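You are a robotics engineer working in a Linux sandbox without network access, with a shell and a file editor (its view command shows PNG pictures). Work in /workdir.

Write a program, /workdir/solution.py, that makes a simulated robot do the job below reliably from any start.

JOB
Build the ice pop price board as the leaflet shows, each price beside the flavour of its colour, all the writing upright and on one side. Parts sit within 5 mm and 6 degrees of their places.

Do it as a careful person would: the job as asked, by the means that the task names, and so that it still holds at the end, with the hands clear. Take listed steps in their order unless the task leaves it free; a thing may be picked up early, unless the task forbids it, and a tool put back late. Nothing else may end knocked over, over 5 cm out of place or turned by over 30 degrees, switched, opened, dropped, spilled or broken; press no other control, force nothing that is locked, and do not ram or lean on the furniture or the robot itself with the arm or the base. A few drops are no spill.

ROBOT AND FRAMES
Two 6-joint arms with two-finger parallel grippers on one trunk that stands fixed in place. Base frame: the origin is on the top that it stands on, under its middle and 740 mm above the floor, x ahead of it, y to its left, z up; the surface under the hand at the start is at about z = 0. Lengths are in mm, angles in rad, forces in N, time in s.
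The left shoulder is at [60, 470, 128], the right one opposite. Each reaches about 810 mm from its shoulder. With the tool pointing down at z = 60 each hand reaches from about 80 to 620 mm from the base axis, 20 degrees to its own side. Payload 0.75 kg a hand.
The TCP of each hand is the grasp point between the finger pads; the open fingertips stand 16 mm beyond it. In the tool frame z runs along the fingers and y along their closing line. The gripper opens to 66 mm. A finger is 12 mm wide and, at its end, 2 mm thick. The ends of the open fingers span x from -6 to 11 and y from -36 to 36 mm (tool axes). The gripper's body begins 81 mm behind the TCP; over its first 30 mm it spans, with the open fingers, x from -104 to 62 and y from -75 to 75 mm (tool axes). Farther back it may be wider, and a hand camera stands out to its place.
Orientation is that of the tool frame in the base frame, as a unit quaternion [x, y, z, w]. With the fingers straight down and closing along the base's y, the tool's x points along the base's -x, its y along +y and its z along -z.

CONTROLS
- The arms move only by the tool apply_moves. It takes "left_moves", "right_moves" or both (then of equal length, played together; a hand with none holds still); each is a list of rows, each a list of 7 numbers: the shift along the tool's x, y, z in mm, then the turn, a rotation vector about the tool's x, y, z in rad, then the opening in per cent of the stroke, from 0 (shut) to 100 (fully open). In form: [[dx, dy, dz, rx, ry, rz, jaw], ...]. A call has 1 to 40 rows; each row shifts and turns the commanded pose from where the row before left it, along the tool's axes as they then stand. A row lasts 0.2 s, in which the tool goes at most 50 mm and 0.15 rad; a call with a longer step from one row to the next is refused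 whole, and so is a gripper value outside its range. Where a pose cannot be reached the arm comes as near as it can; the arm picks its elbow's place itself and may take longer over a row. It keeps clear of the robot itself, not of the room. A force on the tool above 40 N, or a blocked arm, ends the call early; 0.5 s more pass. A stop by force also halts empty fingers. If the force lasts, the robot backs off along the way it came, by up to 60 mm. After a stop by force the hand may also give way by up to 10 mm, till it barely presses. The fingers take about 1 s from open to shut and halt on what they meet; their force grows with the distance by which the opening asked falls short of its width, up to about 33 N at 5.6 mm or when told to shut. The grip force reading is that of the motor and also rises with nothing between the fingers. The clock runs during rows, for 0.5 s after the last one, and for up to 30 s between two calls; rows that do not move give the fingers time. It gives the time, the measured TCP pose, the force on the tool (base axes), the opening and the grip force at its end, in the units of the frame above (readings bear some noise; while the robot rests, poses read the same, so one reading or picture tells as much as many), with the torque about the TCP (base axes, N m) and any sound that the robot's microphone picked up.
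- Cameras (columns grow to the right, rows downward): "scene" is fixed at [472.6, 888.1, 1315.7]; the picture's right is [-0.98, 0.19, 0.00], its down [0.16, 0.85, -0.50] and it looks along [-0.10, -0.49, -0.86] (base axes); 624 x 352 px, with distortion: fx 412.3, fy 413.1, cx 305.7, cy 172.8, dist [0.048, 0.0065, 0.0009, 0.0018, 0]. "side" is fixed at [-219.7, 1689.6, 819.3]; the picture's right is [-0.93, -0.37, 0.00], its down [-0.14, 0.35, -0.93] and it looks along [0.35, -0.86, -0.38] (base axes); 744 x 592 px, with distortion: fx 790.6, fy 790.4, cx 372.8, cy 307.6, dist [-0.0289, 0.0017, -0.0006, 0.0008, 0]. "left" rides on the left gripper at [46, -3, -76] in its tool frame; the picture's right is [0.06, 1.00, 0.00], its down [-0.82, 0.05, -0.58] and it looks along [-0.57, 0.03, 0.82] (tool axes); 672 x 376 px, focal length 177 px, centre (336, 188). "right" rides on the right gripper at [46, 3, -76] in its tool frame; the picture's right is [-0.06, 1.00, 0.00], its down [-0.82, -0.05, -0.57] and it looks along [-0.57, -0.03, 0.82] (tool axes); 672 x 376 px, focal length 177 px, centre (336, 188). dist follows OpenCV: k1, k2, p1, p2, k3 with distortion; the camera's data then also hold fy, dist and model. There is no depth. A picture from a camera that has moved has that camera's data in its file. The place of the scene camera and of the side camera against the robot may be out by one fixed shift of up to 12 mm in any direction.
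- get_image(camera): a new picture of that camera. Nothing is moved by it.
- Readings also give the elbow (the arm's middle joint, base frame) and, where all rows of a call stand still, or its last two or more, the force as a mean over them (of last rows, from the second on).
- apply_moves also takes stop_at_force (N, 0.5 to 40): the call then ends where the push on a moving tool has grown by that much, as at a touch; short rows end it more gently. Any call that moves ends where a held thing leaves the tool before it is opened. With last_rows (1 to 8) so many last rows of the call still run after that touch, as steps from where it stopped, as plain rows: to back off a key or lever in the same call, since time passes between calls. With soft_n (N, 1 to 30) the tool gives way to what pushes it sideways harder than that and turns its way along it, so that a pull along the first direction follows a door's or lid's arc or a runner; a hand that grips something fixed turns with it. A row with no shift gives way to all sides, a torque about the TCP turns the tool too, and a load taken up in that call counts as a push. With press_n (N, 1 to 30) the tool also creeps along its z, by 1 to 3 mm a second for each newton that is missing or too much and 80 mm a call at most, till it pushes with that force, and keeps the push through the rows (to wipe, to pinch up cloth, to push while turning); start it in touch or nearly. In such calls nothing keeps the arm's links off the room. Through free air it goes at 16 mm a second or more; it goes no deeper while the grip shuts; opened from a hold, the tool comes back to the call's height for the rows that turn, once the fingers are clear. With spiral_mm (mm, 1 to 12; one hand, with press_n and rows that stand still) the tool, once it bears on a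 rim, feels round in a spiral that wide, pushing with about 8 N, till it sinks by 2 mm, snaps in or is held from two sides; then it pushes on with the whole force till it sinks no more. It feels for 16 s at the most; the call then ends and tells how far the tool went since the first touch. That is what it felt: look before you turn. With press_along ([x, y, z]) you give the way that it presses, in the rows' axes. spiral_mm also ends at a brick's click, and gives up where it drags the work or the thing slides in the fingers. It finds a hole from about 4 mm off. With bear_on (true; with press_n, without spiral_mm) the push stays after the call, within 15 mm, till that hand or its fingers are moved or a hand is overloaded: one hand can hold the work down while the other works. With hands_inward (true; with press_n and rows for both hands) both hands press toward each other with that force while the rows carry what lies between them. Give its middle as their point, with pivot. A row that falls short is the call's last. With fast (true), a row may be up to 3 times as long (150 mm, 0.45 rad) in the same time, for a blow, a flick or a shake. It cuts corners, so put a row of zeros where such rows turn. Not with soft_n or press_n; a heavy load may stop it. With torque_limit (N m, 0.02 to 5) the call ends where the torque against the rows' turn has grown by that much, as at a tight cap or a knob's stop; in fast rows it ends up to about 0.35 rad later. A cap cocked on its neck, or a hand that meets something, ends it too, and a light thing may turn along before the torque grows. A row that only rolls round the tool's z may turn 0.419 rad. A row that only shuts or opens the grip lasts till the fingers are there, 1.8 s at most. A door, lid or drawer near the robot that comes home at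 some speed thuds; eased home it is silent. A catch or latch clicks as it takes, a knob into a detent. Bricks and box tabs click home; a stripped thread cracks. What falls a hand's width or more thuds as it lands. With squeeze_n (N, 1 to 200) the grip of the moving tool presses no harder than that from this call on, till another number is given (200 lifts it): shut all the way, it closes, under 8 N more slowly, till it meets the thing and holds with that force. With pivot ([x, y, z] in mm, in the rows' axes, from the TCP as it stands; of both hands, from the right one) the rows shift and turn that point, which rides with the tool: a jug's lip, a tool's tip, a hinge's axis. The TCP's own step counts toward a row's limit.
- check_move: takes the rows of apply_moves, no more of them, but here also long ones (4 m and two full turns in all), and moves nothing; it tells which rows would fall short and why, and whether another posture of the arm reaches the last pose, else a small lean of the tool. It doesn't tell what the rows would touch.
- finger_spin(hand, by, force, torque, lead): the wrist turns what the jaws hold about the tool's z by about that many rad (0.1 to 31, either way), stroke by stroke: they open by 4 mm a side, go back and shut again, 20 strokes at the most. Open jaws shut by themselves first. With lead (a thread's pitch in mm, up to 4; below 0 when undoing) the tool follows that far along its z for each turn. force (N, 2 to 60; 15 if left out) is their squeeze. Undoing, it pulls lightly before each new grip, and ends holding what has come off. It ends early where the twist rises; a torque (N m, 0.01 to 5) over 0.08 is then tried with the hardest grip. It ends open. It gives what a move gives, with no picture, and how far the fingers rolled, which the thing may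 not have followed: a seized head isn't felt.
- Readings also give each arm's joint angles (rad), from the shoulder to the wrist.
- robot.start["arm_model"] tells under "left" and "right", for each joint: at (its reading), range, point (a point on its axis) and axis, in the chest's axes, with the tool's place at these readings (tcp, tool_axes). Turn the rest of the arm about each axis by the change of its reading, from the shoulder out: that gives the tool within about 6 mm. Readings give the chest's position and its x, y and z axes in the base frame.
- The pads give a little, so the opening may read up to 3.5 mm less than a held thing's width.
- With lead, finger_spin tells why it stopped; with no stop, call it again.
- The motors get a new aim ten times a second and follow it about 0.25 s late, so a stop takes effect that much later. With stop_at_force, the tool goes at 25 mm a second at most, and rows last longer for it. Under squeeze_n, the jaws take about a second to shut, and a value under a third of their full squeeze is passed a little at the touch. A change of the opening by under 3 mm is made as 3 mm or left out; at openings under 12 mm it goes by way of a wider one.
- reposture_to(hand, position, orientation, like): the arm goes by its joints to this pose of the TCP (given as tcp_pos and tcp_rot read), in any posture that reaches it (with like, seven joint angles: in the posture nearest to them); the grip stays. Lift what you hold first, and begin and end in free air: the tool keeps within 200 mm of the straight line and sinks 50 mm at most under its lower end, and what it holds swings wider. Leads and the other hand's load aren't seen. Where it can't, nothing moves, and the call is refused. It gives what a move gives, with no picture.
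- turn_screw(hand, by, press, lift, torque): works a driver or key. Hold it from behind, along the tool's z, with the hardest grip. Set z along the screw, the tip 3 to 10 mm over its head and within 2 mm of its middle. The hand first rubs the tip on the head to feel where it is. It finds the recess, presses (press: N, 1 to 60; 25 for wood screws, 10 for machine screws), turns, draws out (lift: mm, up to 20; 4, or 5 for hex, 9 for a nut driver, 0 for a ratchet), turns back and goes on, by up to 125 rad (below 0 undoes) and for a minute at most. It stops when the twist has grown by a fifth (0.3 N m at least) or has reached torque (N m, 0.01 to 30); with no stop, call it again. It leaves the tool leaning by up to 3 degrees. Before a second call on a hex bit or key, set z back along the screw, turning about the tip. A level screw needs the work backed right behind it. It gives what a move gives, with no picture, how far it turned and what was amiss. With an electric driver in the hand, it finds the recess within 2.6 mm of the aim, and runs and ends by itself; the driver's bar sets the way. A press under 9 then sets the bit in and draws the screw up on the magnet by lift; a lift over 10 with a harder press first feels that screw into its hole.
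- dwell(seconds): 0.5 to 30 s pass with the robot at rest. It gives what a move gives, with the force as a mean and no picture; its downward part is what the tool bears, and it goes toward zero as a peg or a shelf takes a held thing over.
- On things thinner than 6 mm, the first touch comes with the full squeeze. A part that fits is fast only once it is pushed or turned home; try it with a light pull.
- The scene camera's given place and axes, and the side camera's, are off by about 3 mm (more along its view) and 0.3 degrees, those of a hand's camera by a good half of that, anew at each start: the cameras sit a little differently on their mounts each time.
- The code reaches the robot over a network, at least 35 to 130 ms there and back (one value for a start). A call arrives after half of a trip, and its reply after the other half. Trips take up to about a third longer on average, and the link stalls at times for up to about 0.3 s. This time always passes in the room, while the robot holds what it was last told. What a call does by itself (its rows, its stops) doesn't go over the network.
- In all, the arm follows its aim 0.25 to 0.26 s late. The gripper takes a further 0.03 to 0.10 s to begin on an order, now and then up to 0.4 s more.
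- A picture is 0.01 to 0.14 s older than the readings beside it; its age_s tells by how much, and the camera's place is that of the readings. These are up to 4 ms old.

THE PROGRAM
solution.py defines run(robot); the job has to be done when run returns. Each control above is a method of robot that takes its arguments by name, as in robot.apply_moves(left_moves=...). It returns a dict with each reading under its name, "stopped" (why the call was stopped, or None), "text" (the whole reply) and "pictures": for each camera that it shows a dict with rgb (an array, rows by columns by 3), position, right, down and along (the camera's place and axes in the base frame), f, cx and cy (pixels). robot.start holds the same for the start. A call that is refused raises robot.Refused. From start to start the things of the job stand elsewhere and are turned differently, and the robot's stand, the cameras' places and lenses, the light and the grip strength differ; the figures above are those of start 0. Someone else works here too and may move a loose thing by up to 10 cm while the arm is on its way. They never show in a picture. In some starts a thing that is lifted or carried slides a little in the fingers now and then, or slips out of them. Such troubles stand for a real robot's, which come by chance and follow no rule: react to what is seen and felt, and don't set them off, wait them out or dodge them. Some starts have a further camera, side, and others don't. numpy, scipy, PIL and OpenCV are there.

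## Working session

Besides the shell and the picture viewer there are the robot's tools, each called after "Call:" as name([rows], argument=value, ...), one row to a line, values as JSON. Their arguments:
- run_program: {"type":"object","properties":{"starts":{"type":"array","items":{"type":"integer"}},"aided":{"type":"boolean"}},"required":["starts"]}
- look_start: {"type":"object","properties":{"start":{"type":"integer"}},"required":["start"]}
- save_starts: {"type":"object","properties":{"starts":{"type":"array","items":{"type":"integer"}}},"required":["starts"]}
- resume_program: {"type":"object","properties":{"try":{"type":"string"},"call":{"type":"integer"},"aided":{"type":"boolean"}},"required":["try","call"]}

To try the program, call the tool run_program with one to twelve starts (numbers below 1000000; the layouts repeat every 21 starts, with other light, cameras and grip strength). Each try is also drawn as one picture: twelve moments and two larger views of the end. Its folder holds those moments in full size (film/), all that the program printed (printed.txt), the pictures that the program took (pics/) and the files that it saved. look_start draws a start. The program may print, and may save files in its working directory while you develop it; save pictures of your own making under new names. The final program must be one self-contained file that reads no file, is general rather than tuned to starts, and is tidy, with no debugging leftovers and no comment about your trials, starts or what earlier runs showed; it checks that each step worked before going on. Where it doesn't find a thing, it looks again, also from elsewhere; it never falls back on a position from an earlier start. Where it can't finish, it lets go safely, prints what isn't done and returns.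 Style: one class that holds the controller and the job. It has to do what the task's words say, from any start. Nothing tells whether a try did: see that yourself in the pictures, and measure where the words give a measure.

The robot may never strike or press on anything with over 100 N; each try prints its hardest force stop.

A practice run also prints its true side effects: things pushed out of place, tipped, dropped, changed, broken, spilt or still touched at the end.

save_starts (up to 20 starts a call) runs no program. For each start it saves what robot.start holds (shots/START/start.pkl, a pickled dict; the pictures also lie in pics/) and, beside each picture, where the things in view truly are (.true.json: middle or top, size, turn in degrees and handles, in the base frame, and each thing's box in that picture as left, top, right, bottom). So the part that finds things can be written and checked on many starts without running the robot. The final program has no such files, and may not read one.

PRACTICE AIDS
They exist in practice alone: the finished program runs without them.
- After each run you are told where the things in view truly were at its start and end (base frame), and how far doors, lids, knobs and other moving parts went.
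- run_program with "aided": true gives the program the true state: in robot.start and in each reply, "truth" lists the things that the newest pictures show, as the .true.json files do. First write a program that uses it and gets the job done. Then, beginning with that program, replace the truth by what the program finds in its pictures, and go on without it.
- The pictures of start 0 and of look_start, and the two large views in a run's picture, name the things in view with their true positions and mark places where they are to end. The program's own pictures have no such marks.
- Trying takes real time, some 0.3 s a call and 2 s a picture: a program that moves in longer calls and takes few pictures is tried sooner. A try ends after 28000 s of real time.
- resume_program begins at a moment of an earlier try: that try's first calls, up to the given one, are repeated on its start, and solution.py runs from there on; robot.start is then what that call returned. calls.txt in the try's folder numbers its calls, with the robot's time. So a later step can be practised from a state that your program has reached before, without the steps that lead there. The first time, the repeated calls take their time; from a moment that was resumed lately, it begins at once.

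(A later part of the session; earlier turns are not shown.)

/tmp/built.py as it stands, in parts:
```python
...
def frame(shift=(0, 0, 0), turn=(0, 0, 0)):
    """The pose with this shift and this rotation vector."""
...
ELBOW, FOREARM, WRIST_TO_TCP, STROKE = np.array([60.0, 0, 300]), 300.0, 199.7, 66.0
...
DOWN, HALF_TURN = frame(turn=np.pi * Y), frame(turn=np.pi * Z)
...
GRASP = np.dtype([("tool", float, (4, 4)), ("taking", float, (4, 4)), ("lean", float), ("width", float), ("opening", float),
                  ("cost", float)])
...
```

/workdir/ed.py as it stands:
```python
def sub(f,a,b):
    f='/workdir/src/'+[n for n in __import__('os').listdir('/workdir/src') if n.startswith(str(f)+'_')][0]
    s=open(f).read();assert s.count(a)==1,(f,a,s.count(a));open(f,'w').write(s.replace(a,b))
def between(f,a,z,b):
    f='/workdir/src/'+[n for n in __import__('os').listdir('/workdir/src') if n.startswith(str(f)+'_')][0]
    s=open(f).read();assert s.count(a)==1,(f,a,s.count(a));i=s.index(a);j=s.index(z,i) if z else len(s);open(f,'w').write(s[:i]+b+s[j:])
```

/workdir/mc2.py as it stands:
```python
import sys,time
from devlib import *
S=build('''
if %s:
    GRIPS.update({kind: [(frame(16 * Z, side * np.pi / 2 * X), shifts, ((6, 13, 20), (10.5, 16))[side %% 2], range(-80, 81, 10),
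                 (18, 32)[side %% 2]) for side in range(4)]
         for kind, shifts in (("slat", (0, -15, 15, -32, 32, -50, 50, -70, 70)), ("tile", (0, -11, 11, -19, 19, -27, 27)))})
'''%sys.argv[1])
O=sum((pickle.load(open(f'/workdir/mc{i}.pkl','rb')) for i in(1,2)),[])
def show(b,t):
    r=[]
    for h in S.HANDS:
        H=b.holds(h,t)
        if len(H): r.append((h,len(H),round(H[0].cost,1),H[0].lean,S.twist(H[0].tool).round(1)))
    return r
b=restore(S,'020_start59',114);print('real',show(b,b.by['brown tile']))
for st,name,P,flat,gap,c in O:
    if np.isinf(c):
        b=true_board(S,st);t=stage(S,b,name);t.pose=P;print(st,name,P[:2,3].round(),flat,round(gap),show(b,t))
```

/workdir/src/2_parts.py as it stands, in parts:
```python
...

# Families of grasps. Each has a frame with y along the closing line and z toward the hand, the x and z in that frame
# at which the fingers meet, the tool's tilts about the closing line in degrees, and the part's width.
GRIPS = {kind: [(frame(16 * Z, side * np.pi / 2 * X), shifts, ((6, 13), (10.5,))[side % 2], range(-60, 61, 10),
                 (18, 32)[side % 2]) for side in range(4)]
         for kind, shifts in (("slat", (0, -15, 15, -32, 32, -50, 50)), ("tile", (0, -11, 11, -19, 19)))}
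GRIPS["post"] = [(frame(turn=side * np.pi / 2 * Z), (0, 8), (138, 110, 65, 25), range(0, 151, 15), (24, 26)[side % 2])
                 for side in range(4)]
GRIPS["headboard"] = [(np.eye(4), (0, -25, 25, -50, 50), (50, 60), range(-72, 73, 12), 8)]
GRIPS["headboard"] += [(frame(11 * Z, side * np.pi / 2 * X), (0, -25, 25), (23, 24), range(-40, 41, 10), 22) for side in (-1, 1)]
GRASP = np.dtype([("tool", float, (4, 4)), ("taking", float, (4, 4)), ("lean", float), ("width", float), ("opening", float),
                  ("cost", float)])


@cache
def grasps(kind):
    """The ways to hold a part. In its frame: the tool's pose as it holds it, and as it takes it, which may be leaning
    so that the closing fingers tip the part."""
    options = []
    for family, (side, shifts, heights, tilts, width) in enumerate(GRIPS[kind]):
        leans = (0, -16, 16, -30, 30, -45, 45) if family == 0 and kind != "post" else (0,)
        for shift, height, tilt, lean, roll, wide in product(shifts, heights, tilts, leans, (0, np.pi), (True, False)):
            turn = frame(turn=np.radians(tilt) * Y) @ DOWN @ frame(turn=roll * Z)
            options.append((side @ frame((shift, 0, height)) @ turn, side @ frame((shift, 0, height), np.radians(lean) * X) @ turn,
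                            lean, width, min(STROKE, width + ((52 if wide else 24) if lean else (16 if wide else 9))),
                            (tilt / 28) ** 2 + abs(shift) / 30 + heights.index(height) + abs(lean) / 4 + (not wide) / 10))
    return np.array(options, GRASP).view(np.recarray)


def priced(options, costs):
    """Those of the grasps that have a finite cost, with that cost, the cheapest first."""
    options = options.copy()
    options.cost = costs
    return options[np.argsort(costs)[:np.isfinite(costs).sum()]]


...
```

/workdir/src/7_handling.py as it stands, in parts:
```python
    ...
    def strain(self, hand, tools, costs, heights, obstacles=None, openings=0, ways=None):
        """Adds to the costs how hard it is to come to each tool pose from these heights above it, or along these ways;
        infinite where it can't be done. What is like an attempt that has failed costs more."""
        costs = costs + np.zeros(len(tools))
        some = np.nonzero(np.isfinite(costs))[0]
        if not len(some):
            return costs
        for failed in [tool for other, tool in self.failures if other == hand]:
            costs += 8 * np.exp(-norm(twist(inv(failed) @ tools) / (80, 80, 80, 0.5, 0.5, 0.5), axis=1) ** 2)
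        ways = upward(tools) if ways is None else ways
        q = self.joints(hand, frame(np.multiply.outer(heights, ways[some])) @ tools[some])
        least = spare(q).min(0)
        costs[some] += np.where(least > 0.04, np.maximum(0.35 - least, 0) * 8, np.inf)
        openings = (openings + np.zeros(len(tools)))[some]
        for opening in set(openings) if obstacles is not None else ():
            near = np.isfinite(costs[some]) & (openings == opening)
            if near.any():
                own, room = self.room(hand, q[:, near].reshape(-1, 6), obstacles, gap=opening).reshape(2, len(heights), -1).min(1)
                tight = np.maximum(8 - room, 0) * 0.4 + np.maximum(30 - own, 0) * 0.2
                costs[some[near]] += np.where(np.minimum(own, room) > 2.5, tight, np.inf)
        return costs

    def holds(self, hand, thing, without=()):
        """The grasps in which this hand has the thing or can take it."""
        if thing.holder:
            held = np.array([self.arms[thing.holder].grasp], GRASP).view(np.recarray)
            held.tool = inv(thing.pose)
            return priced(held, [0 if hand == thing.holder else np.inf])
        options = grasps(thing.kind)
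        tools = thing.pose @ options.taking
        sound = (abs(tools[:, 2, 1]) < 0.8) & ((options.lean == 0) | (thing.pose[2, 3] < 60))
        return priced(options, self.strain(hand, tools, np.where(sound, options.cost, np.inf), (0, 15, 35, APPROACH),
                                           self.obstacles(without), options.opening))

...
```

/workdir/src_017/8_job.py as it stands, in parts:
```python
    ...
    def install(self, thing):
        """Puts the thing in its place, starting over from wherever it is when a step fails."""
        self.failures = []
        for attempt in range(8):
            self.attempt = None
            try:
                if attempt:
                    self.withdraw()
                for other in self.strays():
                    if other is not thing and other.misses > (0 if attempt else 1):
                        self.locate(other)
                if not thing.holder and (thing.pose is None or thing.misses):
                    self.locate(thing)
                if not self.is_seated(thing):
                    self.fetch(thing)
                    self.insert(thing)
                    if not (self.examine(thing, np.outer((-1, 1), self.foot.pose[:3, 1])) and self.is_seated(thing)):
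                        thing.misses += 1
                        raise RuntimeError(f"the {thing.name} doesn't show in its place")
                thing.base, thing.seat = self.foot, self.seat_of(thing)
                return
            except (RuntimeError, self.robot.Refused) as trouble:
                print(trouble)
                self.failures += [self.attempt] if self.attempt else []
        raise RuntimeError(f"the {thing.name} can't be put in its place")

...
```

```bash
cd /workdir && export OMP_NUM_THREADS=1 OPENBLAS_NUM_THREADS=1; python - <<'EOF'
from ed import *
between(2,'# Families of grasps.','GRASP = np.dtype','''# Families of grasps. Each has a frame with y along the closing line and z toward the hand, the x and z in that frame
# at which the fingers meet, the tool's tilts about the closing line in degrees, and the part's width.
ROUND_X = [frame(16 * Z, side * np.pi / 2 * X) for side in range(4)]
GRIPS = {kind: [(ROUND_X[side], shifts, ((6, 13), (10.5,))[side % 2], range(-60, 61, 10), (18, 32)[side % 2]) for side in range(4)]
         for kind, shifts in (("slat", (0, -15, 15, -32, 32, -50, 50)), ("tile", (0, -11, 11, -19, 19)))}
GRIPS["post"] = [(frame(turn=side * np.pi / 2 * Z), (0, 8), (138, 110, 65, 25), range(0, 151, 15), (24, 26)[side % 2])
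                 for side in range(4)]
GRIPS["headboard"] = [(np.eye(4), (0, -25, 25, -50, 50), (50, 60), range(-72, 73, 12), 8)]
GRIPS["headboard"] += [(frame(11 * Z, side * np.pi / 2 * X), (0, -25, 25), (23, 24), range(-40, 41, 10), 22) for side in (-1, 1)]
# Less sure grasps, shallow or near an end, for a part that stands in a cramped place.
CRAMPED_GRIPS = {kind: [(ROUND_X[side], (0, -end / 2, end / 2, -end, end), ((13, 20), (10.5, 16))[side % 2], range(-80, 81, 8),
                         (18, 32)[side % 2]) for side in range(4)] for kind, end in (("slat", 68), ("tile", 26))}
CRAMPED_GRIPS["headboard"] = [(np.eye(4), (0, -30, 30, -55, 55), (68, 75), range(-72, 73, 12), 8)]
CRAMPED_GRIPS["headboard"] += [(side, (-50, 50, -75, 75), heights, range(-60, 61, 15), 22) for side, _, heights, _, _ in GRIPS["headboard"][1:]]
''')
between(2,'@cache\ndef grasps','def priced','''@cache
def grasps(kind, cramped=False):
    """The ways to hold a part. In its frame: the tool's pose as it holds it, and as it takes it, which may be leaning
    so that the closing fingers tip the part."""
    options = list(grasps(kind)) if cramped else []
    for family, (side, shifts, heights, tilts, width) in enumerate((CRAMPED_GRIPS if cramped else GRIPS).get(kind, ())):
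        leans = (0, -16, 16, -30, 30, -45, 45) if family == 0 and kind != "post" else (0,)
        for shift, height, tilt, lean, roll, wide in product(shifts, heights, tilts, leans, (0, np.pi), (True, False)):
            turn = frame(turn=np.radians(tilt) * Y) @ DOWN @ frame(turn=roll * Z)
            opening = width + ((52 if wide else 24) if lean else (16 if wide else 9))
            cost = (tilt / 28) ** 2 + abs(shift) / 30 + heights.index(height) + abs(lean) / 4 + (not wide) / 10 + 4 * cramped
            options.append((side @ frame((shift, 0, height)) @ turn, side @ frame((shift, 0, height), np.radians(lean) * X) @ turn,
                            lean, width, min(STROKE, opening), cost))
    return np.array(options, GRASP).view(np.recarray)


''')
sub(7,"options = grasps(thing.kind)\n        tools","options = grasps(thing.kind, bool(self.failures))\n        tools")
sub(7,"[tool for other, tool in self.failures if other == hand]","[tool for other, tool in filter(None, self.failures) if other == hand]")
sub(8,"self.failures += [self.attempt] if self.attempt else []","self.failures.append(self.attempt)")
EOF
sed -i 's/^def show(b,t):/def show(b,t):\n    b.failures=[None]/' mc2.py; time python mc2.py 0
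for p in "020_start59 doesn't.show.in.its" "020_start49 keeps" "020_start50 doesn't.get" "020_start46 doesn't.show.where"; do set -- $p; echo "== $1"; grep -B7 -m2 "TROUBLE.*$2\|xxx" runs/$1/log.txt | cut -c1-170; done; grep -n "post 2\|brown slat" runs/020_start59/log.txt | grep "SEAT\|LET" | cut -c1-120
```

```text
real [('right', 3, np.float64(12.3), np.float64(0.0), array([-26. ,   0. ,  36. ,   0. ,   2.6,   0. ]))]
3 pink tile [247. -76.] False 9 []
3 pink tile [133.  28.] True 36 [('left', 10, np.float64(11.6), np.float64(0.0), array([ 26. , -16. ,  16. ,  -1.6,  -0.2,   0.2]))]
12 green tile [ 571. -217.] True 17 []
11 brown tile [ -43. -382.] False 9 [('right', 24, np.float64(21.3), np.float64(-30.0), array([13. ,  0. , 36. , -0. , -2.4, -0. ]))]
5 brown slat [339. 244.] False 7 [('left', 373, np.float64(6.3), np.float64(0.0), array([-68. ,   0. ,  29. ,   0. ,   3.1,   0. ]))]
19 pink tile [  -3. -349.] False 15 [('right', 111, np.float64(14.6), np.float64(0.0), array([-26. ,   0. ,  29. ,   2.9,   0. ,   1.3]))]
8 headboard [609. -95.] True 36 [('right', 4, np.float64(14.5), np.float64(0.0), array([ 75. , -23. ,  11. ,  -1.4,  -0.8,   0.8]))]
17 white tile [ 121. -359.] False 16 [('right', 72, np.float64(19.1), np.float64(30.0), array([ 0. ,  0. , 36. ,  3.1,  0. ,  0. ]))]
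17 pink tile [116. -58.] True 36 [('right', 6, np.float64(11.4), np.float64(0.0), array([-26. , -16. ,  16. ,   0.2,   2.1,   2.1]))]
17 white tile [  13. -361.] False 7 [('right', 52, np.float64(19.1), np.float64(30.0), array([ 0. ,  0. , 36. ,  3.1,  0. ,  0. ]))]
17 white tile [  79. -366.] False 9 []
== 020_start59
== 020_start49
  848 c444   pic 146 left ok 2 bad
  849 c445     mv l 3 z 61 miss -1.5 -2.1 -1.6 | 0.5 F -0 -9 0
  850 c446     mv l 1 z 61 miss 0.1 -2.2 -2.3 | 0.3 F 0 -6 0
  851 c447     mv l 1 z 63 miss -1.3 -2.2 -0.3 | 0.5 F -0 -9 0
  852 c448     mv l 1 z 62 miss 0.4 0.8 -0.9 | 0.2 F 1 3 -1
  854 c449     mv l 3 z 40 miss -1.3 0.9 11.2 | 1.0 F 0 -1 1
  854 c450     mv l 1 z 38 miss -0.6 0.3 9.0 | 0.6 F -0 7 -0
  854 c450   TROUBLE something keeps the left hand off the pink tile
== 020_start50
  854 c458  PICK right headboard 0.0 0.0 60.0 | -179.0 -0.0 18.8 lean 45 open 60
  860 c460     mv r 11 z 102 miss -0.1 0.8 0.2 | 0.6 F -4 -2 0
  860 c461   pic 148 right ok 3 bad
  862 c462     mv r 2 z 82 miss -3.3 -3.2 -1.7 | 0.7 F -5 -4 0
  863 c463     mv r 1 z 84 miss -2.5 1.2 0.1 | 0.4 F -5 -1 1
  864 c464     mv r 1 z 79 miss -0.8 0.3 -4.6 | 0.4 F 6 3 0
  864 c465     mv r 1 z 76 miss 0.2 -1.5 -8.3 | 0.9 F 5 3 -0
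  864 c465   TROUBLE the right hand doesn't get to the headboard
== 020_start46
  272 c125  pic 53 left ok 4 bad
  272 c125  SEAT post 3 0.7 1.3 0.8 | -0.3 0.1 -0.3
  272 c125 INSTALL post 1
  272 c125  SEAT post 1 -90.3 208.5 -2.6 | -0.3 -0.3 -165.8
  272 c125  plan 2.6 right None cpu 0
  272 c125  PICK right post 1 0.0 0.0 138.0 | 100.8 -100.8 41.8 lean 0 open 42
  281 c128   pic 54 right ok 5 bad p1:0.55/82/1
  281 c128   TROUBLE the post 1 doesn't show where it was
120:  262 c120  SEAT post 2 156.8 142.8 -2.8 | 0.1 0.1 173.1
147:  301 c144   LET_GO post 2  
156:  322 c153  SEAT post 2 -1.1 -0.3 -0.1 | -0.3 0.1 1.6
254:  469 c233  SEAT brown slat -237.1 65.7 -72.2 | -0.1 0.0 -8.9
294:  511 c265   LET_GO brown slat  
302:  528 c273  SEAT brown slat -0.6 1.5 -1.3 | -1.1 -0.2 0.1
410:  711 c360 SEAT post 2 -1.1 -0.1 -0.1 | -0.2 -0.3 0.5
415:  711 c360 SEAT brown slat -1.4 0.6 -0.7 | 0.2 -0.2 0.1
real	0m44.643s
user	0m36.369s
sys	0m6.555s
```

```bash
cd /workdir && ls && wc -l src/*.py && python mk.py && wc -l solution.py && cat mk.py
```

```text
a1.py
a2.py
a3.py
a4.py
a5.py
b1.py
b2.py
b3.py
b4.py
b5.py
b6.py
b7.py
c1.py
c2.py
c3.py
c4.py
c5.py
cs.pkl
cs.py
cs2.py
cu.py
devlib.py
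e1.py
e2.py
e3.py
e4.py
e5.py
e6.py
e7.py
e8.py
ed.py
f1.py
f2.py
f3.py
faces.pkl
faces2.pkl
ins.py
lf.py
lg.sh
lib0.py
m1.py
mc.py
mc1.pkl
mc2.pkl
mc2.py
mem.py
mk.py
mock.py
p1.py
pics
pl.py
plan.py
pr.py
pr2.py
ps.py
r1.py
r2.py
r3.py
runs
seg.sh
sh.py
shots
sm.py
solution.py
src
src_009
src_012
src_017
start0
t1.py
t2.py
t3.py
t4.py
tools.py
v
vis0.py
xe.py
   220 src/1_geometry.py
   113 src/2_parts.py
   300 src/3_pictures.py
   299 src/4_motion.py
   262 src/5_seeing.py
   220 src/6_looking.py
   269 src/7_handling.py
   207 src/8_job.py
    22 src/collect.py
    90 src/dev.py
    21 src/steps.py
    16 src/x_check.py
    30 src/x_drop.py
    31 src/x_exp.py
  2100 total
1980 lines
1980 solution.py
import glob,sys
src=''.join(open(f).read() for f in sorted(glob.glob('/workdir/src/[0-9]_*.py')))
if 'final' not in sys.argv: src+=open('/workdir/src/dev.py').read()
for f in sys.argv[1:]:
    if f.endswith('.py'): src+=open(f).read()
compile(src,'s','exec');open('/workdir/solution.py','w').write(src);print(len(src.splitlines()),'lines')
```

```bash
cd /workdir && cat src/1_geometry.py src/2_parts.py src/3_pictures.py
```

```text
"""Builds the ice pop price board: three posts, five rows of slat and price tile, the headboard.

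Both arms are calibrated on the way against the things that their cameras see: one Kalman filter
holds the arms' errors and the places of all things, and is fed by the things' edges in each picture.
Lengths are in mm, angles in rad. Poses are 4 x 4 matrices; most functions also take stacks of them.
"""
from functools import cache, partial
from itertools import islice, permutations, product
from types import SimpleNamespace

import cv2
import numpy as np
from numpy.linalg import inv, norm
from scipy.linalg import block_diag
from scipy.ndimage import grey_dilation
from scipy.spatial.transform import Rotation

HANDS = ("left", "right")
OTHER = {"left": "right", "right": "left"}
X, Y, Z = np.eye(3)


# ---------------------------------------------------------------- geometry

def frame(shift=(0, 0, 0), turn=(0, 0, 0)):
    """The pose with this shift and this rotation vector."""
    shift, turn = np.broadcast_arrays(np.asarray(shift, float), np.asarray(turn, float))
    pose = np.zeros(shift.shape[:-1] + (4, 4))
    rotation = Rotation.from_rotvec(turn.reshape(-1, 3).copy()).as_matrix()
    pose[..., :3, :3] = rotation.reshape(shift.shape[:-1] + (3, 3))
    pose[..., :3, 3] = shift
    pose[..., 3, 3] = 1
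    return pose


def from_axes(x, y, z, origin):
    pose = frame(origin + 0 * z)
    pose[..., :3, :3] = np.stack(np.broadcast_arrays(x, y, z), -1)
    return pose


def from_twist(vector):
    return frame(vector[..., :3], vector[..., 3:])


def twist(pose):
    """Shift and rotation vector of a pose, as six numbers."""
    turn = Rotation.from_matrix(pose[..., :3, :3].reshape(-1, 3, 3)).as_rotvec()
    return np.concatenate([pose[..., :3, 3], turn.reshape(pose.shape[:-2] + (3,))], -1)


def unit(vector):
    return vector / (norm(vector, axis=-1, keepdims=True) + 1e-12)


def moved(pose, points):
    """The points (any shape) as carried by each of the poses."""
    flat = np.reshape(points, (-1, 3)) @ np.swapaxes(pose[..., :3, :3], -1, -2) + pose[..., None, :3, 3]
    return flat.reshape(pose.shape[:-2] + np.shape(points))


def raised(pose, heights):
    return frame(np.multiply.outer(heights, Z)) @ pose


def adjoint(axes):
    """The matrix that takes a twist along these axes into the frame in which they are given."""
    carry = block_diag(axes[:3, :3], axes[:3, :3])
    carry[:3, 3:] = np.cross(axes[:3, 3], axes[:3, :3].T).T
    return carry


def doubt_of(shift, turn, axes=np.eye(4)):
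    """The covariance of a twist that has these standard deviations along and about the given axes."""
    return adjoint(axes) @ np.diag(np.r_[shift * np.ones(3), turn * np.ones(3)] ** 2) @ adjoint(axes).T


def table_axes(pose):
    """The base frame's axes in the frame of a thing at this pose."""
    return frame(turn=-twist(pose)[3:])


def upward(tools):
    """For each pose of a tool, the way that is nearest to straight up and has no part along its closing line."""
    return unit(Z - tools[..., :3, 1] * tools[..., 2:3, 1])


def span(size):
    return (-size, size) if np.isscalar(size) else tuple(sorted(size))


def solid(x, y, z, top_x=None, top_y=None):
    """Eight corners: a rectangle at the first height and one at the second. A number n means -n..n."""
    levels = ((x, y, z[0]), (x if top_x is None else top_x, y if top_y is None else top_y, z[1]))
    return np.array([(a, b, height) for xs, ys, height in levels for b in span(ys) for a in span(xs)], float)


FACES = np.array([(0, 2, 4, 6), (1, 3, 5, 7), (0, 1, 4, 5), (2, 3, 6, 7), (0, 1, 2, 3), (4, 5, 6, 7)])
EDGES = np.array([(a, a + bit) for a in range(8) for bit in (1, 2, 4) if not a & bit])


def planes(solids):
    """Outward normals and offsets of the solids' faces."""
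    corners = solids[..., FACES, :]
    normals = unit(np.cross(corners[..., 3, :] - corners[..., 0, :], corners[..., 2, :] - corners[..., 1, :]))
    outward = corners.mean(-2) - solids.mean(-2, keepdims=True)
    normals *= np.sign((normals * outward).sum(-1, keepdims=True))
    return normals, (normals * corners[..., 0, :]).sum(-1)


def separation(moving, fixed, enough=36.0):
    """For each set of moving solids, a lower bound on its distance to the fixed ones."""
    def beyond(faces, corners):
        return ((faces[0] @ np.swapaxes(corners, -1, -2)).min(-1) - faces[1]).max(-1)

    low, high = moving.min(2)[:, :, None], moving.max(2)[:, :, None]
    apart = np.maximum(low - fixed.max(1), fixed.min(1) - high).max(-1)
    sets, first, second = np.nonzero(apart < enough)
    result = np.full(len(moving), enough)
    if len(sets):
        near = moving[sets, first]
        gaps = np.maximum(beyond(planes(near), fixed[second]), beyond([p[second] for p in planes(fixed)], near))
        np.minimum.at(result, sets, np.maximum(gaps, apart[sets, first, second]))
    return result


def cast(solids, rays):
    """Where rays from the origin first hit: multiple of the ray, index of the solid (or -1), normal."""
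    normals, offsets = planes(solids)
    slope = (rays @ normals.reshape(-1, 3).T).reshape(len(rays), -1, 6)
    reach = offsets / np.where(abs(slope) < 1e-9, 1e-9, slope)
    entries = np.where(slope < -1e-9, reach, -np.inf)
    entry = entries.max(-1)
    entry[(entry < 1e-3) | (entry >= np.where(slope < -1e-9, np.inf, reach).min(-1))] = 1e9
    rows, index = np.arange(len(rays)), entry.argmin(1)
    depth = entry[rows, index]
    hit = depth < 1e9
    return depth, np.where(hit, index, -1), normals[index, entries[rows, index].argmax(-1)] * hit[:, None]


# ---------------------------------------------------------------- the robot

SHOULDER = {"left": np.array([60.0, 470, 128]), "right": np.array([60.0, -470, 128])}
JOINT_SIGNS = {"left": np.array([-1, 1, 1, -1, 1, -1]), "right": np.ones(6)}
ELBOW, FOREARM, WRIST_TO_TCP, STROKE = np.array([60.0, 0, 300]), 300.0, 199.7, 66.0
JOINT_LOW = np.array([-2.6, -1.4, 0.5, -1.9, 0.3, -2.95])
JOINT_HIGH = np.array([2.6, 1.17, 2.95, 1.9, 2.13, 2.95])
JOINT_LEVERS = np.array([500, 550, 400, 220, 260, 160])
FRICTION_LAG = np.array([4.5, 9, 6, 3, 3, 5]) / 1000
DOWN, HALF_TURN = frame(turn=np.pi * Y), frame(turn=np.pi * Z)

# The error of an arm: joint offsets, then twists of its base, its tool, its camera, and a part that
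# changes as the arm moves.
OFFSETS, BASE, TOOL, MOUNT, SLOP = (slice(6 * i, 6 * i + 6) for i in range(5))
ARM_SIGMA = np.array([0.015, 0.006, 0.01, 0.05, 0.02, 0.05, 1, 1, 1.5, 0.008, 0.008, 0.001,
                      3, 2, 3, 0.004, 0.004, 0.02, 1, 1, 1, 0.003, 0.003, 0.003,
                      0.6, 0.6, 0.6, 0.002, 0.002, 0.002])

UPPER_ARM_SHAPE = np.array([solid(28, 42, (20, 325)), solid((0, 90), 42, (272, 330))])
FOREARM_SHAPE = np.array([solid(32, 38, (0, 200)), solid(28, 34, (200, 325))])
GRIPPER_SHAPE = np.array([solid((-20, 26), 75, (-104, -81)), solid(22, 32, (-142, -104)),
                          solid((40, 62), 12, (-100, -73)), solid((-104, -58), 23, (-135, -88)),
                          solid((-62, 50), 12, (-140, -104)), solid(30, 32, (-225, -142))])
ROBOT_STAND = np.array([solid(42, 42, (0, 50)), solid(36, 36, (50, 105)),
                        solid((-23, 13), 18, (100, 600), (-178, -142)), solid((-190, -60), 50, (600, 780))]
                       + [block + SHOULDER[hand] * (1, 1, 0) for hand in HANDS
                          for block in (solid(85, 85, (0, 20)), solid(52, 52, (20, 146)))])
ROOM = np.array([solid(1500, 1500, (-200, 0)), solid((800, 1000), 1500, (0, 1500))])


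def hand_shape(gap):
    fingers = []
    for side in (-1, 1):
        root = (side * gap / 2, side * (gap / 2 + 24))
        fingers += [solid((-25, 30), root, (-42, 16), (-5, 7), (side * gap / 2, side * (gap / 2 + 2))),
                    solid((-18, 24), root, (-81, -42), (-25, 30))]
    return np.concatenate([fingers, GRIPPER_SHAPE])


def link_poses(hand, q):
    """Poses of the upper arm, the forearm and the tool for these joint angles."""
    upper = frame(SHOULDER[hand], Z * q[..., 0:1]) @ frame(turn=Y * q[..., 1:2])
    fore = upper @ frame(ELBOW, Y * q[..., 2:3])
    wrist = fore @ frame(FOREARM * Z, Z * q[..., 3:4]) @ frame(turn=Y * q[..., 4:5])
    return upper, fore, wrist @ frame(WRIST_TO_TCP * Z, Z * q[..., 5:6])


def joint_angles(hand, tool):
    """Joint angles for these tool poses; where out of reach, those of the stretched arm."""
    x, y, z = np.moveaxis(tool[..., :3, 3] - WRIST_TO_TCP * tool[..., :3, 2] - SHOULDER[hand], -1, 0)
    upper, kink = norm(ELBOW), np.arctan2(ELBOW[0], ELBOW[2])
    bend = np.arccos(np.clip((x * x + y * y + z * z - upper ** 2 - FOREARM ** 2) / (2 * upper * FOREARM), -1, 1))
    lean = np.arctan2(np.hypot(x, y), z) - np.arctan2(FOREARM * np.sin(bend), upper + FOREARM * np.cos(bend))
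    waist = np.arctan2(y, x)
    rest = inv(frame(turn=np.multiply.outer(waist, Z)) @ frame(turn=np.multiply.outer(lean + bend, Y))) @ tool
    return np.stack([waist, lean - kink, bend + kink, np.arctan2(rest[..., 1, 2], rest[..., 0, 2]),
                     np.arccos(np.clip(rest[..., 2, 2], -1, 1)), np.arctan2(rest[..., 2, 1], -rest[..., 2, 0])], -1)


def base_error(hand, errors):
    plate = frame(SHOULDER[hand] * (1, 1, 0))
    return plate @ from_twist(errors[..., BASE]) @ inv(plate)


def true_links(hand, q, errors):
    """As link_poses, for an arm with these errors."""
    upper, fore, tool = (base_error(hand, errors) @ link for link in link_poses(hand, q + errors[..., OFFSETS]))
    return upper, fore, tool @ from_twist(errors[..., TOOL] + errors[..., SLOP])


def spare(q):
    """How far the nearest joint is from its limit."""
    return np.minimum(q - JOINT_LOW, JOINT_HIGH - q).min(-1)


def effort(step):
    """About how far the hand and its load sweep in this step of the joints."""
    return norm(step * JOINT_LEVERS, axis=-1)


# ---------------------------------------------------------------- the things

# A part's frame has x along the board and z up; its writing faces -y. A post's origin is at its shoulder.
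ROWS = ("green", "brown", "yellow", "pink", "white")
SOCKETS, BLOCK_SOCKETS = (-131.0, 45.0, 131.0), (-70.0, 0.0, 70.0)
FOOT_TOP, BLOCK_TOP, POST_TOP, PIN_TOP, TENON, ROW_HEIGHT = 40.0, 37.0, 162.0, 176.0, 30.0, 32.0

SHAPES = {
    "foot": np.array([solid(170, 60, (0, FOOT_TOP))]),
    "block": np.array([solid(100, 35, (0, BLOCK_TOP))]),
    "post": np.array([solid(13, (4.4 * side, 12 * side), (0, 157.5)) for side in (-1, 1)]
                     + [solid(13, (4.4 * side, 12 * side), (157.5, POST_TOP), None, (7.4 * side, 12 * side))
                        for side in (-1, 1)]
                     + [solid(5, 8, (0, 157.5)), solid(7, 9, (-27, 0)), solid(5, 7, (-TENON, -27), 7, 9)]),
    "slat": np.array([solid(74, 9, (0, ROW_HEIGHT)), solid(82, 3.3, (0, ROW_HEIGHT))]),
    "tile": np.array([solid(29, 9, (0, ROW_HEIGHT)), solid(37, 3.3, (0, ROW_HEIGHT))]),
    "headboard": np.array([solid(150, 15, (0, 22)), solid(122, 4, (22, 56)), solid(122, 4, (56, 78), 70)]),
    "leaflet": np.array([solid(210, (-96, -94), (0, 265), None, (38, 40))]),
}
# What takes up room as well, but has no sharp edges to be measured.
ROUND_SHAPES = {"post": np.array([solid(4, 4, (157.5, PIN_TOP))]),
                "leaflet": np.array([solid(205, (-90, 96), (0, 200), 150, (10, 14))])}
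BULK = {kind: np.concatenate([shape, ROUND_SHAPES.get(kind, shape[:0])]) for kind, shape in SHAPES.items()}
LINES = {kind: shape[:, EDGES].reshape(-1, 2, 3) for kind, shape in SHAPES.items()}
LINES["foot"] = np.concatenate([LINES["foot"]] + [solid(7.6, 9.8, (FOOT_TOP, 0))[[(0, 1), (1, 3), (3, 2), (2, 0)], :] + x * X
                                                  for x in SOCKETS])
MODEL_DOUBT = doubt_of(0.12, 0.001)
# Half length, depth, lowest and highest level of the middle of the writing.
WRITING_FIELD = {"slat": (24, 9, 7, 25), "tile": (21, 9, 7, 25), "headboard": (48, 4, 34, 66)}
TABLE_AREA = ((-80, -720), (790, 720))
STANDING_DOUBT = doubt_of((3, 3, 0.05), (0.001, 0.001, 0.05))
SOCKET_DOUBT = doubt_of(0.7, (0.015, 0.015, 0.03))
# How far above its place a part is first touched as it comes down, for those that the hand takes all the way.
ENTRY = {"post": TENON, "headboard": PIN_TOP - POST_TOP}
# The way of a slat or tile into its grooves: the height of its leading end above the pins' tips, its shift toward that
# end, and the lift of its other end.
TILTED_ENTRY = ((25, -1.5, 10), (9, -1.5, 10), (5, -1.5, 10), (-19, -1.5, 10), (-19, 2.5, 10), (-20, 2.5, 0), (-30, 1, 0))
UPSIDE_DOWN, END_FOR_END = frame(ROW_HEIGHT * Z, np.pi * Y), frame(POST_TOP * Z, np.pi * Y)
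QUARTER_TURN = frame(turn=np.pi / 2 * Z)

# The poses in which a thing may rest on the table, the one in which it stands there at first coming first.
RESTS = {kind: [np.eye(4)] for kind in SHAPES}
RESTS["slat"] = RESTS["tile"] = [np.eye(4), frame(9 * Z, -np.pi / 2 * X)]
RESTS["headboard"] = [np.eye(4), frame(15 * Z, -np.pi / 2 * X), frame(18.9 * Z, -np.radians(101) * X)]
RESTS["post"] = [frame(12.5 * Z, np.pi / 2 * Y), frame(TENON * Z)]

# Families of grasps. Each has a frame with y along the closing line and z toward the hand, the x and z in that frame
# at which the fingers meet, the tool's tilts about the closing line in degrees, and the part's width.
ROUND_X = [frame(16 * Z, side * np.pi / 2 * X) for side in range(4)]
GRIPS = {kind: [(ROUND_X[side], shifts, ((6, 13), (10.5,))[side % 2], range(-60, 61, 10), (18, 32)[side % 2]) for side in range(4)]
         for kind, shifts in (("slat", (0, -15, 15, -32, 32, -50, 50)), ("tile", (0, -11, 11, -19, 19)))}
GRIPS["post"] = [(frame(turn=side * np.pi / 2 * Z), (0, 8), (138, 110, 65, 25), range(0, 151, 15), (24, 26)[side % 2])
                 for side in range(4)]
GRIPS["headboard"] = [(np.eye(4), (0, -25, 25, -50, 50), (50, 60), range(-72, 73, 12), 8)]
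GRIPS["headboard"] += [(frame(11 * Z, side * np.pi / 2 * X), (0, -25, 25), (23, 24), range(-40, 41, 10), 22) for side in (-1, 1)]
# Less sure grasps, shallow or near an end, for a part that stands in a cramped place.
CRAMPED_GRIPS = {kind: [(ROUND_X[side], (0, -end / 2, end / 2, -end, end), ((13, 20), (10.5, 16))[side % 2], range(-80, 81, 8),
                         (18, 32)[side % 2]) for side in range(4)] for kind, end in (("slat", 68), ("tile", 26))}
CRAMPED_GRIPS["headboard"] = [(np.eye(4), (0, -30, 30, -55, 55), (68, 75), range(-72, 73, 12), 8)]
CRAMPED_GRIPS["headboard"] += [(side, (-50, 50, -75, 75), heights, range(-60, 61, 15), 22) for side, _, heights, _, _ in GRIPS["headboard"][1:]]
GRASP = np.dtype([("tool", float, (4, 4)), ("taking", float, (4, 4)), ("lean", float), ("width", float), ("opening", float),
                  ("cost", float)])


@cache
def grasps(kind, cramped=False):
    """The ways to hold a part. In its frame: the tool's pose as it holds it, and as it takes it, which may be leaning
    so that the closing fingers tip the part."""
    options = list(grasps(kind)) if cramped else []
    for family, (side, shifts, heights, tilts, width) in enumerate((CRAMPED_GRIPS if cramped else GRIPS).get(kind, ())):
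< truncated lines 291-374 >
...  return np.concatenate([(pixels - view.centre) / view.focal, np.ones(pixels.shape[:-1] + (1,))], -1)


def in_picture(view, points, border=4):
    pixels, size = to_pixels(view, points), np.array(view.image.shape[1::-1])
    return (points[..., 2] > 10) & (pixels > border).all(-1) & (pixels < size - 1 - border).all(-1)


def sample(image, pixels, how=cv2.INTER_LINEAR):
    return cv2.remap(image, pixels.astype(np.float32), None, how, borderMode=cv2.BORDER_REPLICATE)


def across(solids, rays):
    """Which of the solids (in a camera's frame) may lie on any of the rays."""
    low, high = rays[:, :2].min(0), rays[:, :2].max(0)
    flat, depth = solids[..., :2], solids[..., 2:]
    return ~((flat < low * depth).all(1) | (flat > high * depth).all(1) | (depth < 0).all(1)).any(1)


def visible_edges(view, relative, kind, others):
    """Points on the thing's edges that the camera should see, with their normals in the picture."""
    lines = moved(relative, LINES[kind])
    counts = norm(lines[:, 1] - lines[:, 0], axis=1) * view.focal / np.maximum(norm(lines, axis=2).min(1), 40) / 3
    counts = np.clip(counts, 1, 50).astype(int)
    line = np.repeat(np.arange(len(lines)), counts)
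    share = np.concatenate([(np.arange(count) + 0.5) / count for count in counts])
    points = lines[line, 0] + share[:, None] * (lines[line, 1] - lines[line, 0])
    keep = in_picture(view, points)
    if keep.sum() < 10:
        return None
    line, points = line[keep], points[keep]
    pixels = to_pixels(view, points)
    normals = unit(to_pixels(view, points + 0.1 * unit(lines[line, 1] - lines[line, 0])) - pixels)[:, ::-1] * (1, -1)

    # An edge counts where it parts two surfaces, each of which fills the next pixels.
    rays = to_rays(view, pixels + np.array([-2, -0.03, 0.03, 2])[:, None, None] * normals).reshape(-1, 3)
    own = moved(relative, BULK[kind])
    depth, index, facing = cast(np.concatenate([own, others[across(others, rays)]]), rays)
    depth, index, facing = depth.reshape(4, -1), index.reshape(4, -1), facing.reshape(4, -1, 3)
    mine = (index >= 0) & (index < len(own))

    def same(a, b):
        flush = ((facing[a] * facing[b]).sum(1) > 0.98) & (abs(depth[a] - depth[b]) < 0.2 * points[:, 2])
        return np.where(mine[a] | mine[b], mine[a] & mine[b] & flush, True)

    drawn = line >= len(SHAPES[kind]) * len(EDGES)
    keep = ((abs(depth[1:3].min(0) - points[:, 2]) < 0.7) & (~same(1, 2) | drawn) & same(0, 1) & same(2, 3)
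            & (mine[1] | mine[2]) & (mine | (depth > points[:, 2] - 1)).all(0)
            & ~(mine & (index >= len(SHAPES[kind]))).any(0))
    if keep.sum() < 10:
        return None
    normals = (normals * np.where(mine[1], 1, -1)[:, None])[keep]
    points, line = points[keep], line[keep]
    slope = np.hstack([normals, -(normals * points[:, :2]).sum(1, keepdims=True) / points[:, 2:]])
    slope = slope * view.focal / points[:, 2:] @ relative[:3, :3]
    return SimpleNamespace(
        pixels=pixels[keep], normals=normals, outline=(mine[1] != mine[2])[keep], drawn=drawn[keep],
        on_top=((facing[1:3] @ view.camera[2, :3] > 0.7) & mine[1:3]).any(0)[keep],
        share=1 / np.sqrt(np.maximum(np.bincount(line)[line], 6) / 6),
        jacobian=np.hstack([slope, np.cross(moved(inv(relative), points), slope)]))


def edge_profiles(view, edges, colour, reach):
    """Along each normal: offsets, the steepness of the picture, and how well it suits an edge of this colour."""
    offsets = np.arange(-reach - 2, reach + 2.01, PROFILE_STEP)
    spots = edges.pixels[:, None] + offsets[:, None] * edges.normals[:, None]
    sideways = edges.normals[:, None, ::-1] * (1, -1)
    values = sum(sample(view.image, spots + side * sideways, cv2.INTER_CUBIC) for side in (-1, 0, 1)) / 3
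    light = values[:, 2:-6] + values[:, 6:-2] + 0.02
    steepness = norm(values[:, 5:-3] - values[:, 3:-5], axis=2)
    contrast = norm((values[:, 5:-3] - values[:, 3:-5]) / light, axis=2)
    own = sample(shows(view, colour, "deep shade" if colour in ("dark wood", "brown") else colour), spots)
    inner, outer = own[:, :-8], own[:, 8:]
    one_sided = edges.drawn | (edges.on_top & (colour == "white"))
    suits = np.where(edges.outline[:, None], (0.15 + 0.85 * inner) * (1 - 0.6 * outer),
                     np.where(one_sided[:, None], np.maximum(inner, outer), 0.4 * inner * outer))
    return offsets[4:-4], steepness, np.clip((contrast - 0.015) / 0.08, 0, 1) * suits


def search_edges(edges, offsets, merit, prior, random):
    """The twist within the prior that puts most edges on good places."""
    some = random.permutation(len(merit))[:150]
    jacobian, merit, share = edges.jacobian[some], merit[some], edges.share[some]
    mean, spread, stiffness = np.zeros(6), prior, inv(prior)
    for _ in range(8):
        size = np.sqrt(((jacobian @ spread) * jacobian).sum(1).mean())
        width = int(max(1.5, 0.6 * size) / PROFILE_STEP)
        smooth = grey_dilation(merit, structure=-np.linspace(-1, 1, 2 * width + 1)[None] ** 2)
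        guesses = mean + random.normal(size=(1200, 6)) @ np.linalg.cholesky(spread).T
        index = np.rint((guesses @ jacobian.T - offsets[0]) / PROFILE_STEP).clip(0, len(offsets) - 1).astype(int)
        score = 60 * smooth[np.arange(len(some)), index] @ share / share.sum() - ((guesses @ stiffness) * guesses).sum(1) / 2
        best = guesses[np.argsort(-score)[:30]]
        mean, spread = best[:10].mean(0), np.cov(best.T) + 1e-4 * prior
        if size < 0.7:
            break
    return mean


def nearest_edges(offsets, steepness, merit, expected):
    """The offset of the best steep place near each expected one, and its merit."""
    left, middle, right = steepness[:, :-2], steepness[:, 1:-1], steepness[:, 2:]
    worth = ((middle >= left) & (middle > right)) * merit[:, 1:-1]
    pick = np.arange(len(merit)), (worth * np.exp(-((offsets[1:-1] - expected[:, None]) / 1.3) ** 2)).argmax(1)
    fine = (left[pick] - right[pick]) / np.minimum(left[pick] - 2 * middle[pick] + right[pick], -1e-9) / 2
    return offsets[1:-1][pick[1]] + PROFILE_STEP * fine.clip(-1, 1), worth[pick]


def fit_edges(view, relative, thing, prior, others, random):
    """Fits the thing to the picture: the twist from its expected pose, the information gained, the share of
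    its outline that was found. None if too little of it can be seen."""
    change, stiffness = np.zeros(6), inv(prior)
    for attempt in range(4):
        edges = visible_edges(view, relative @ from_twist(change), thing.kind, others)
        if edges is None:
            return None
        jacobian, step = edges.jacobian, np.zeros(6)
        size = 0 if attempt else np.sqrt(np.percentile(((jacobian @ prior) * jacobian).sum(1), 90))
        offsets, steepness, merit = edge_profiles(view, edges, thing.colour, int(np.clip(3 * size, 4, 60)))
        if size > 0.7:
            step = search_edges(edges, offsets, merit, prior, random)
        for width in (1.5, 1.0, 0.7, 0.6):
            found, worth = nearest_edges(offsets, steepness, merit, jacobian @ step)
            weight = edges.share * worth / (1 + ((found - jacobian @ step) / width) ** 2) ** 2 / 0.4 ** 2
            information = jacobian.T @ (jacobian * weight[:, None])
            step = np.linalg.solve(information + stiffness, jacobian.T @ (weight * found) - stiffness @ change)
        change = twist(from_twist(change) @ from_twist(step))
        if abs(jacobian @ step).max() < 1.5:
            break
    matched = (abs(found - jacobian @ step) < 1) & (worth > 0.2)
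    # The sides of a white thing take the table's tint, so that only its top is sure to show.
    counted = edges.on_top | (edges.outline & matched) if thing.colour == "white" else edges.outline
    share = edges.share * counted
    return SimpleNamespace(change=change, information=information, size=share.sum(), tally=edges.share @ (matched - 0.5),
                           support=share @ matched / (share.sum() + 1e-9), edges=edges, matched=matched, res=found - jacobian @ step)


def votes(view, colour, known, bare):
    """For each pixel: what speaks for and against a thing of this colour on its ray, and what speaks against one above
    the foot's top. Where the known solids show, nothing does; but the bare ones have another colour. All are given in
    the camera's frame."""
    def uncovered(solids):
        free = np.ones(view.image.shape[:2], np.uint8)
        for corners in solids[(solids[..., 2] > 12).any(1)]:
            points = np.linspace(corners[EDGES[:, 0]], corners[EDGES[:, 1]], 40)
            cv2.fillConvexPoly(free, cv2.convexHull(np.rint(to_pixels(view, points[points[..., 2] > 12])).astype(np.int32)), 0)
        return cv2.erode(free, None)

    own, table = shows(view, colour), shows(view, "table")
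    free, level = uncovered(known), uncovered(bare)
    other = (1 - shows(view, colour, "table", "black")) * free
    return np.dstack([100 * own * free, 200 * table + 40 * other * level, 150 * other * (1 - level)]).astype(np.uint8)


def occupancy(views, points):
    """For each point, from 0 to 1, how well the views' votes agree that it lies in the sought thing."""
    values = []
    for some in np.array_split(points.reshape(-1, 3).astype(np.float32), points.size // 90000 + 1):
        tally = np.zeros(some.shape, np.float32)
        for view in views:
            seen = moved(inv(view.camera).astype(np.float32), some)
            pixels = np.where(seen[:, 2:] > 10, to_pixels(view, seen), -9).clip(-9, 9999).astype(np.float32)
            tally += cv2.remap(view.votes, pixels[None], None, cv2.INTER_LINEAR)[0]
        own, against, above = tally.T
        values.append(own / (own + against + above * (some[:, 2] > FOOT_TOP) + 30))
    return np.concatenate(values).reshape(points.shape[:-1])


def depth_outside(solids, points):
    """For each point about its distance from the solids, below 0 inside them."""
    normals, offsets = planes(solids)
    return ((points @ normals.reshape(-1, 3).T).reshape(len(points), -1, 6) - offsets).max(-1).min(-1)


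def probes(thing, rest):
    """Points that should show the thing's colour and points round it that should not, for this resting pose."""
    shape = moved(rest, SHAPES[thing.kind])
    if thing.kind == "leaflet":
        corners, middle = shape[0, (0, 1, 5, 4, 0), :], shape[0].mean(0)
        rim = np.linspace(corners[:-1], corners[1:], 12, endpoint=False).reshape(-1, 3) - middle
        return middle + 0.95 * rim, np.maximum(middle + 1.08 * rim, (-999, -999, 0))
    low, high = shape.min((0, 1)), shape.max((0, 1))
    points = np.random.default_rng(0).uniform(low - (20, 20, 0), high + 20, (20000, 3))
    if thing.colour == "white":
        points[:, 2] = high[2] - 1.6
    depth = depth_outside(shape, points)
    return points[(depth < -1.5) & (depth > -8)][:50], points[(depth > 6) & (depth < 16)][:70]


def likely_poses(views, thing, rest, area, taken, random, loose=False):
    """Poses at which the colours suit the thing, each with its merit. It is sought in this resting pose, shifted over
    the area (two corners) and turned about the vertical, but not in the taken solids (the table first). If loose, it is
    also raised and tilted, within reach of something to lean on."""
    inside, around = probes(thing, rest)
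    middle = inside.mean(0)
    points = (np.vstack([inside, around]) - middle).astype(np.float32)

    def merit(poses):
        values = occupancy(views, moved(poses.astype(np.float32), points))
        return values[:, :len(inside)].mean(1) - 0.8 * values[:, len(inside):].mean(1)

    spots = np.mgrid[area[0][0]:area[1][0]:6, area[0][1]:area[1][1]:6, 0:200 if loose else 1:8].reshape(3, -1).T + middle[2] * Z
    spots = random.permutation(spots[occupancy(views, spots) > 0.45])[:5000]
    if len(spots):
        room = depth_outside(taken[1:], spots)
        spots = spots[(room > 6) & (room < (norm(inside - middle, axis=1).max() + 15 if loose else np.inf))][:500 if loose else 250]
    if not len(spots):
        return []
    turns = np.arange(0, 2 * np.pi, 0.16)
    poses = frame(np.repeat(spots, len(turns), 0), np.outer(np.tile(turns, len(spots)), Z))
    poses = poses @ frame(turn=random.normal(size=(len(poses), 3)) * (0.2, 0.35, 0) * loose)
    scores, found = merit(poses), []
    while len(found) < 6 and scores.max() > 0.15:
        pose = poses[scores.argmax()]
        scores[norm(poses[:, :3, 3] - pose[:3, 3], axis=1) < 30] = 0
        for size in (1, 1, 0.6, 0.3, 0.15) * (1 + loose):
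            steps = random.normal(size=(200, 6)) * size * (10, 10, 6 * loose, 0.15 * loose, 0.1 * loose, 0.1)
            merits = merit(pose @ from_twist(steps))
            pose = pose @ from_twist(steps[np.argsort(-merits)[:10]].mean(0))
        free = depth_outside(taken, moved(pose, inside - middle)) > -2
        found.append((merits.max() * (free.mean() > 0.8), pose @ frame(-middle) @ rest))
    return [entry for entry in found if entry[0] > 0.3]


def face_picture(view, relative, kind, side, others):
    """The middle of the face at this side (-1 or 1 along y), unwarped and with NaN where it is hidden, and its
    sharpness: the pixels that it spans per mm, less for what is hidden."""
    length, depth, low, high = WRITING_FIELD[kind]
    x, z = np.meshgrid(np.linspace(-length, length, 40), np.linspace(high, low, 16))
    points = moved(relative, np.stack([-side * x, side * depth + 0 * x, z], -1))
    some = points[::5]
    hidden = cast(np.concatenate([others, moved(relative, BULK[kind])]), some.reshape(-1, 3))[0] < 0.99
    hidden = grey_dilation((hidden.reshape(some.shape[:2]) | ~in_picture(view, some)).any(0), 7)
    if hidden.mean() > 0.65:
        return None, 0
    pixels = to_pixels(view, points)
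    slopes = np.stack([(pixels[8, -1] - pixels[8, 0]) / (2 * length), (pixels[0, 20] - pixels[-1, 20]) / (high - low)])
    face = np.where(hidden[:, None], np.nan, sample(view.image, pixels) ** 0.45)
    return face, np.linalg.svd(slopes)[1][-1] * np.sqrt(1 - hidden.mean())


def smoothed(picture, across, down):
    """The picture blurred, with NaN where it was."""
    seen = np.isfinite(picture).astype(float)
    total, weight = (cv2.GaussianBlur(layer, None, across, sigmaY=down) for layer in (np.nan_to_num(picture), seen))
    return total / (weight + 1e-9) + 0 * picture


def likeness(face, model):
    """How well the writing in a face agrees with that in another, from -1 to 1."""
    first, second = (np.nan_to_num(smoothed(grey, 0.8, 0.8) - smoothed(grey, 4, 4)) for grey in (norm(face, axis=2), norm(model, axis=2)))
    return max((np.roll(first, shift, (0, 1)) * second).sum() for shift in product((-1, 0, 1), range(-2, 3))) / (
        norm(first) * norm(second) + 1e-9)


def ink(face):
    """How strongly upright strokes show in the face: below 0.03 in a blank one."""
    strokes = smoothed(face, 0.8, 2.5)
    return np.nanmean(norm(strokes[:, 2:] - strokes[:, :-2], axis=2)) / (np.nanmean(norm(face, axis=2)) + 0.1)
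```

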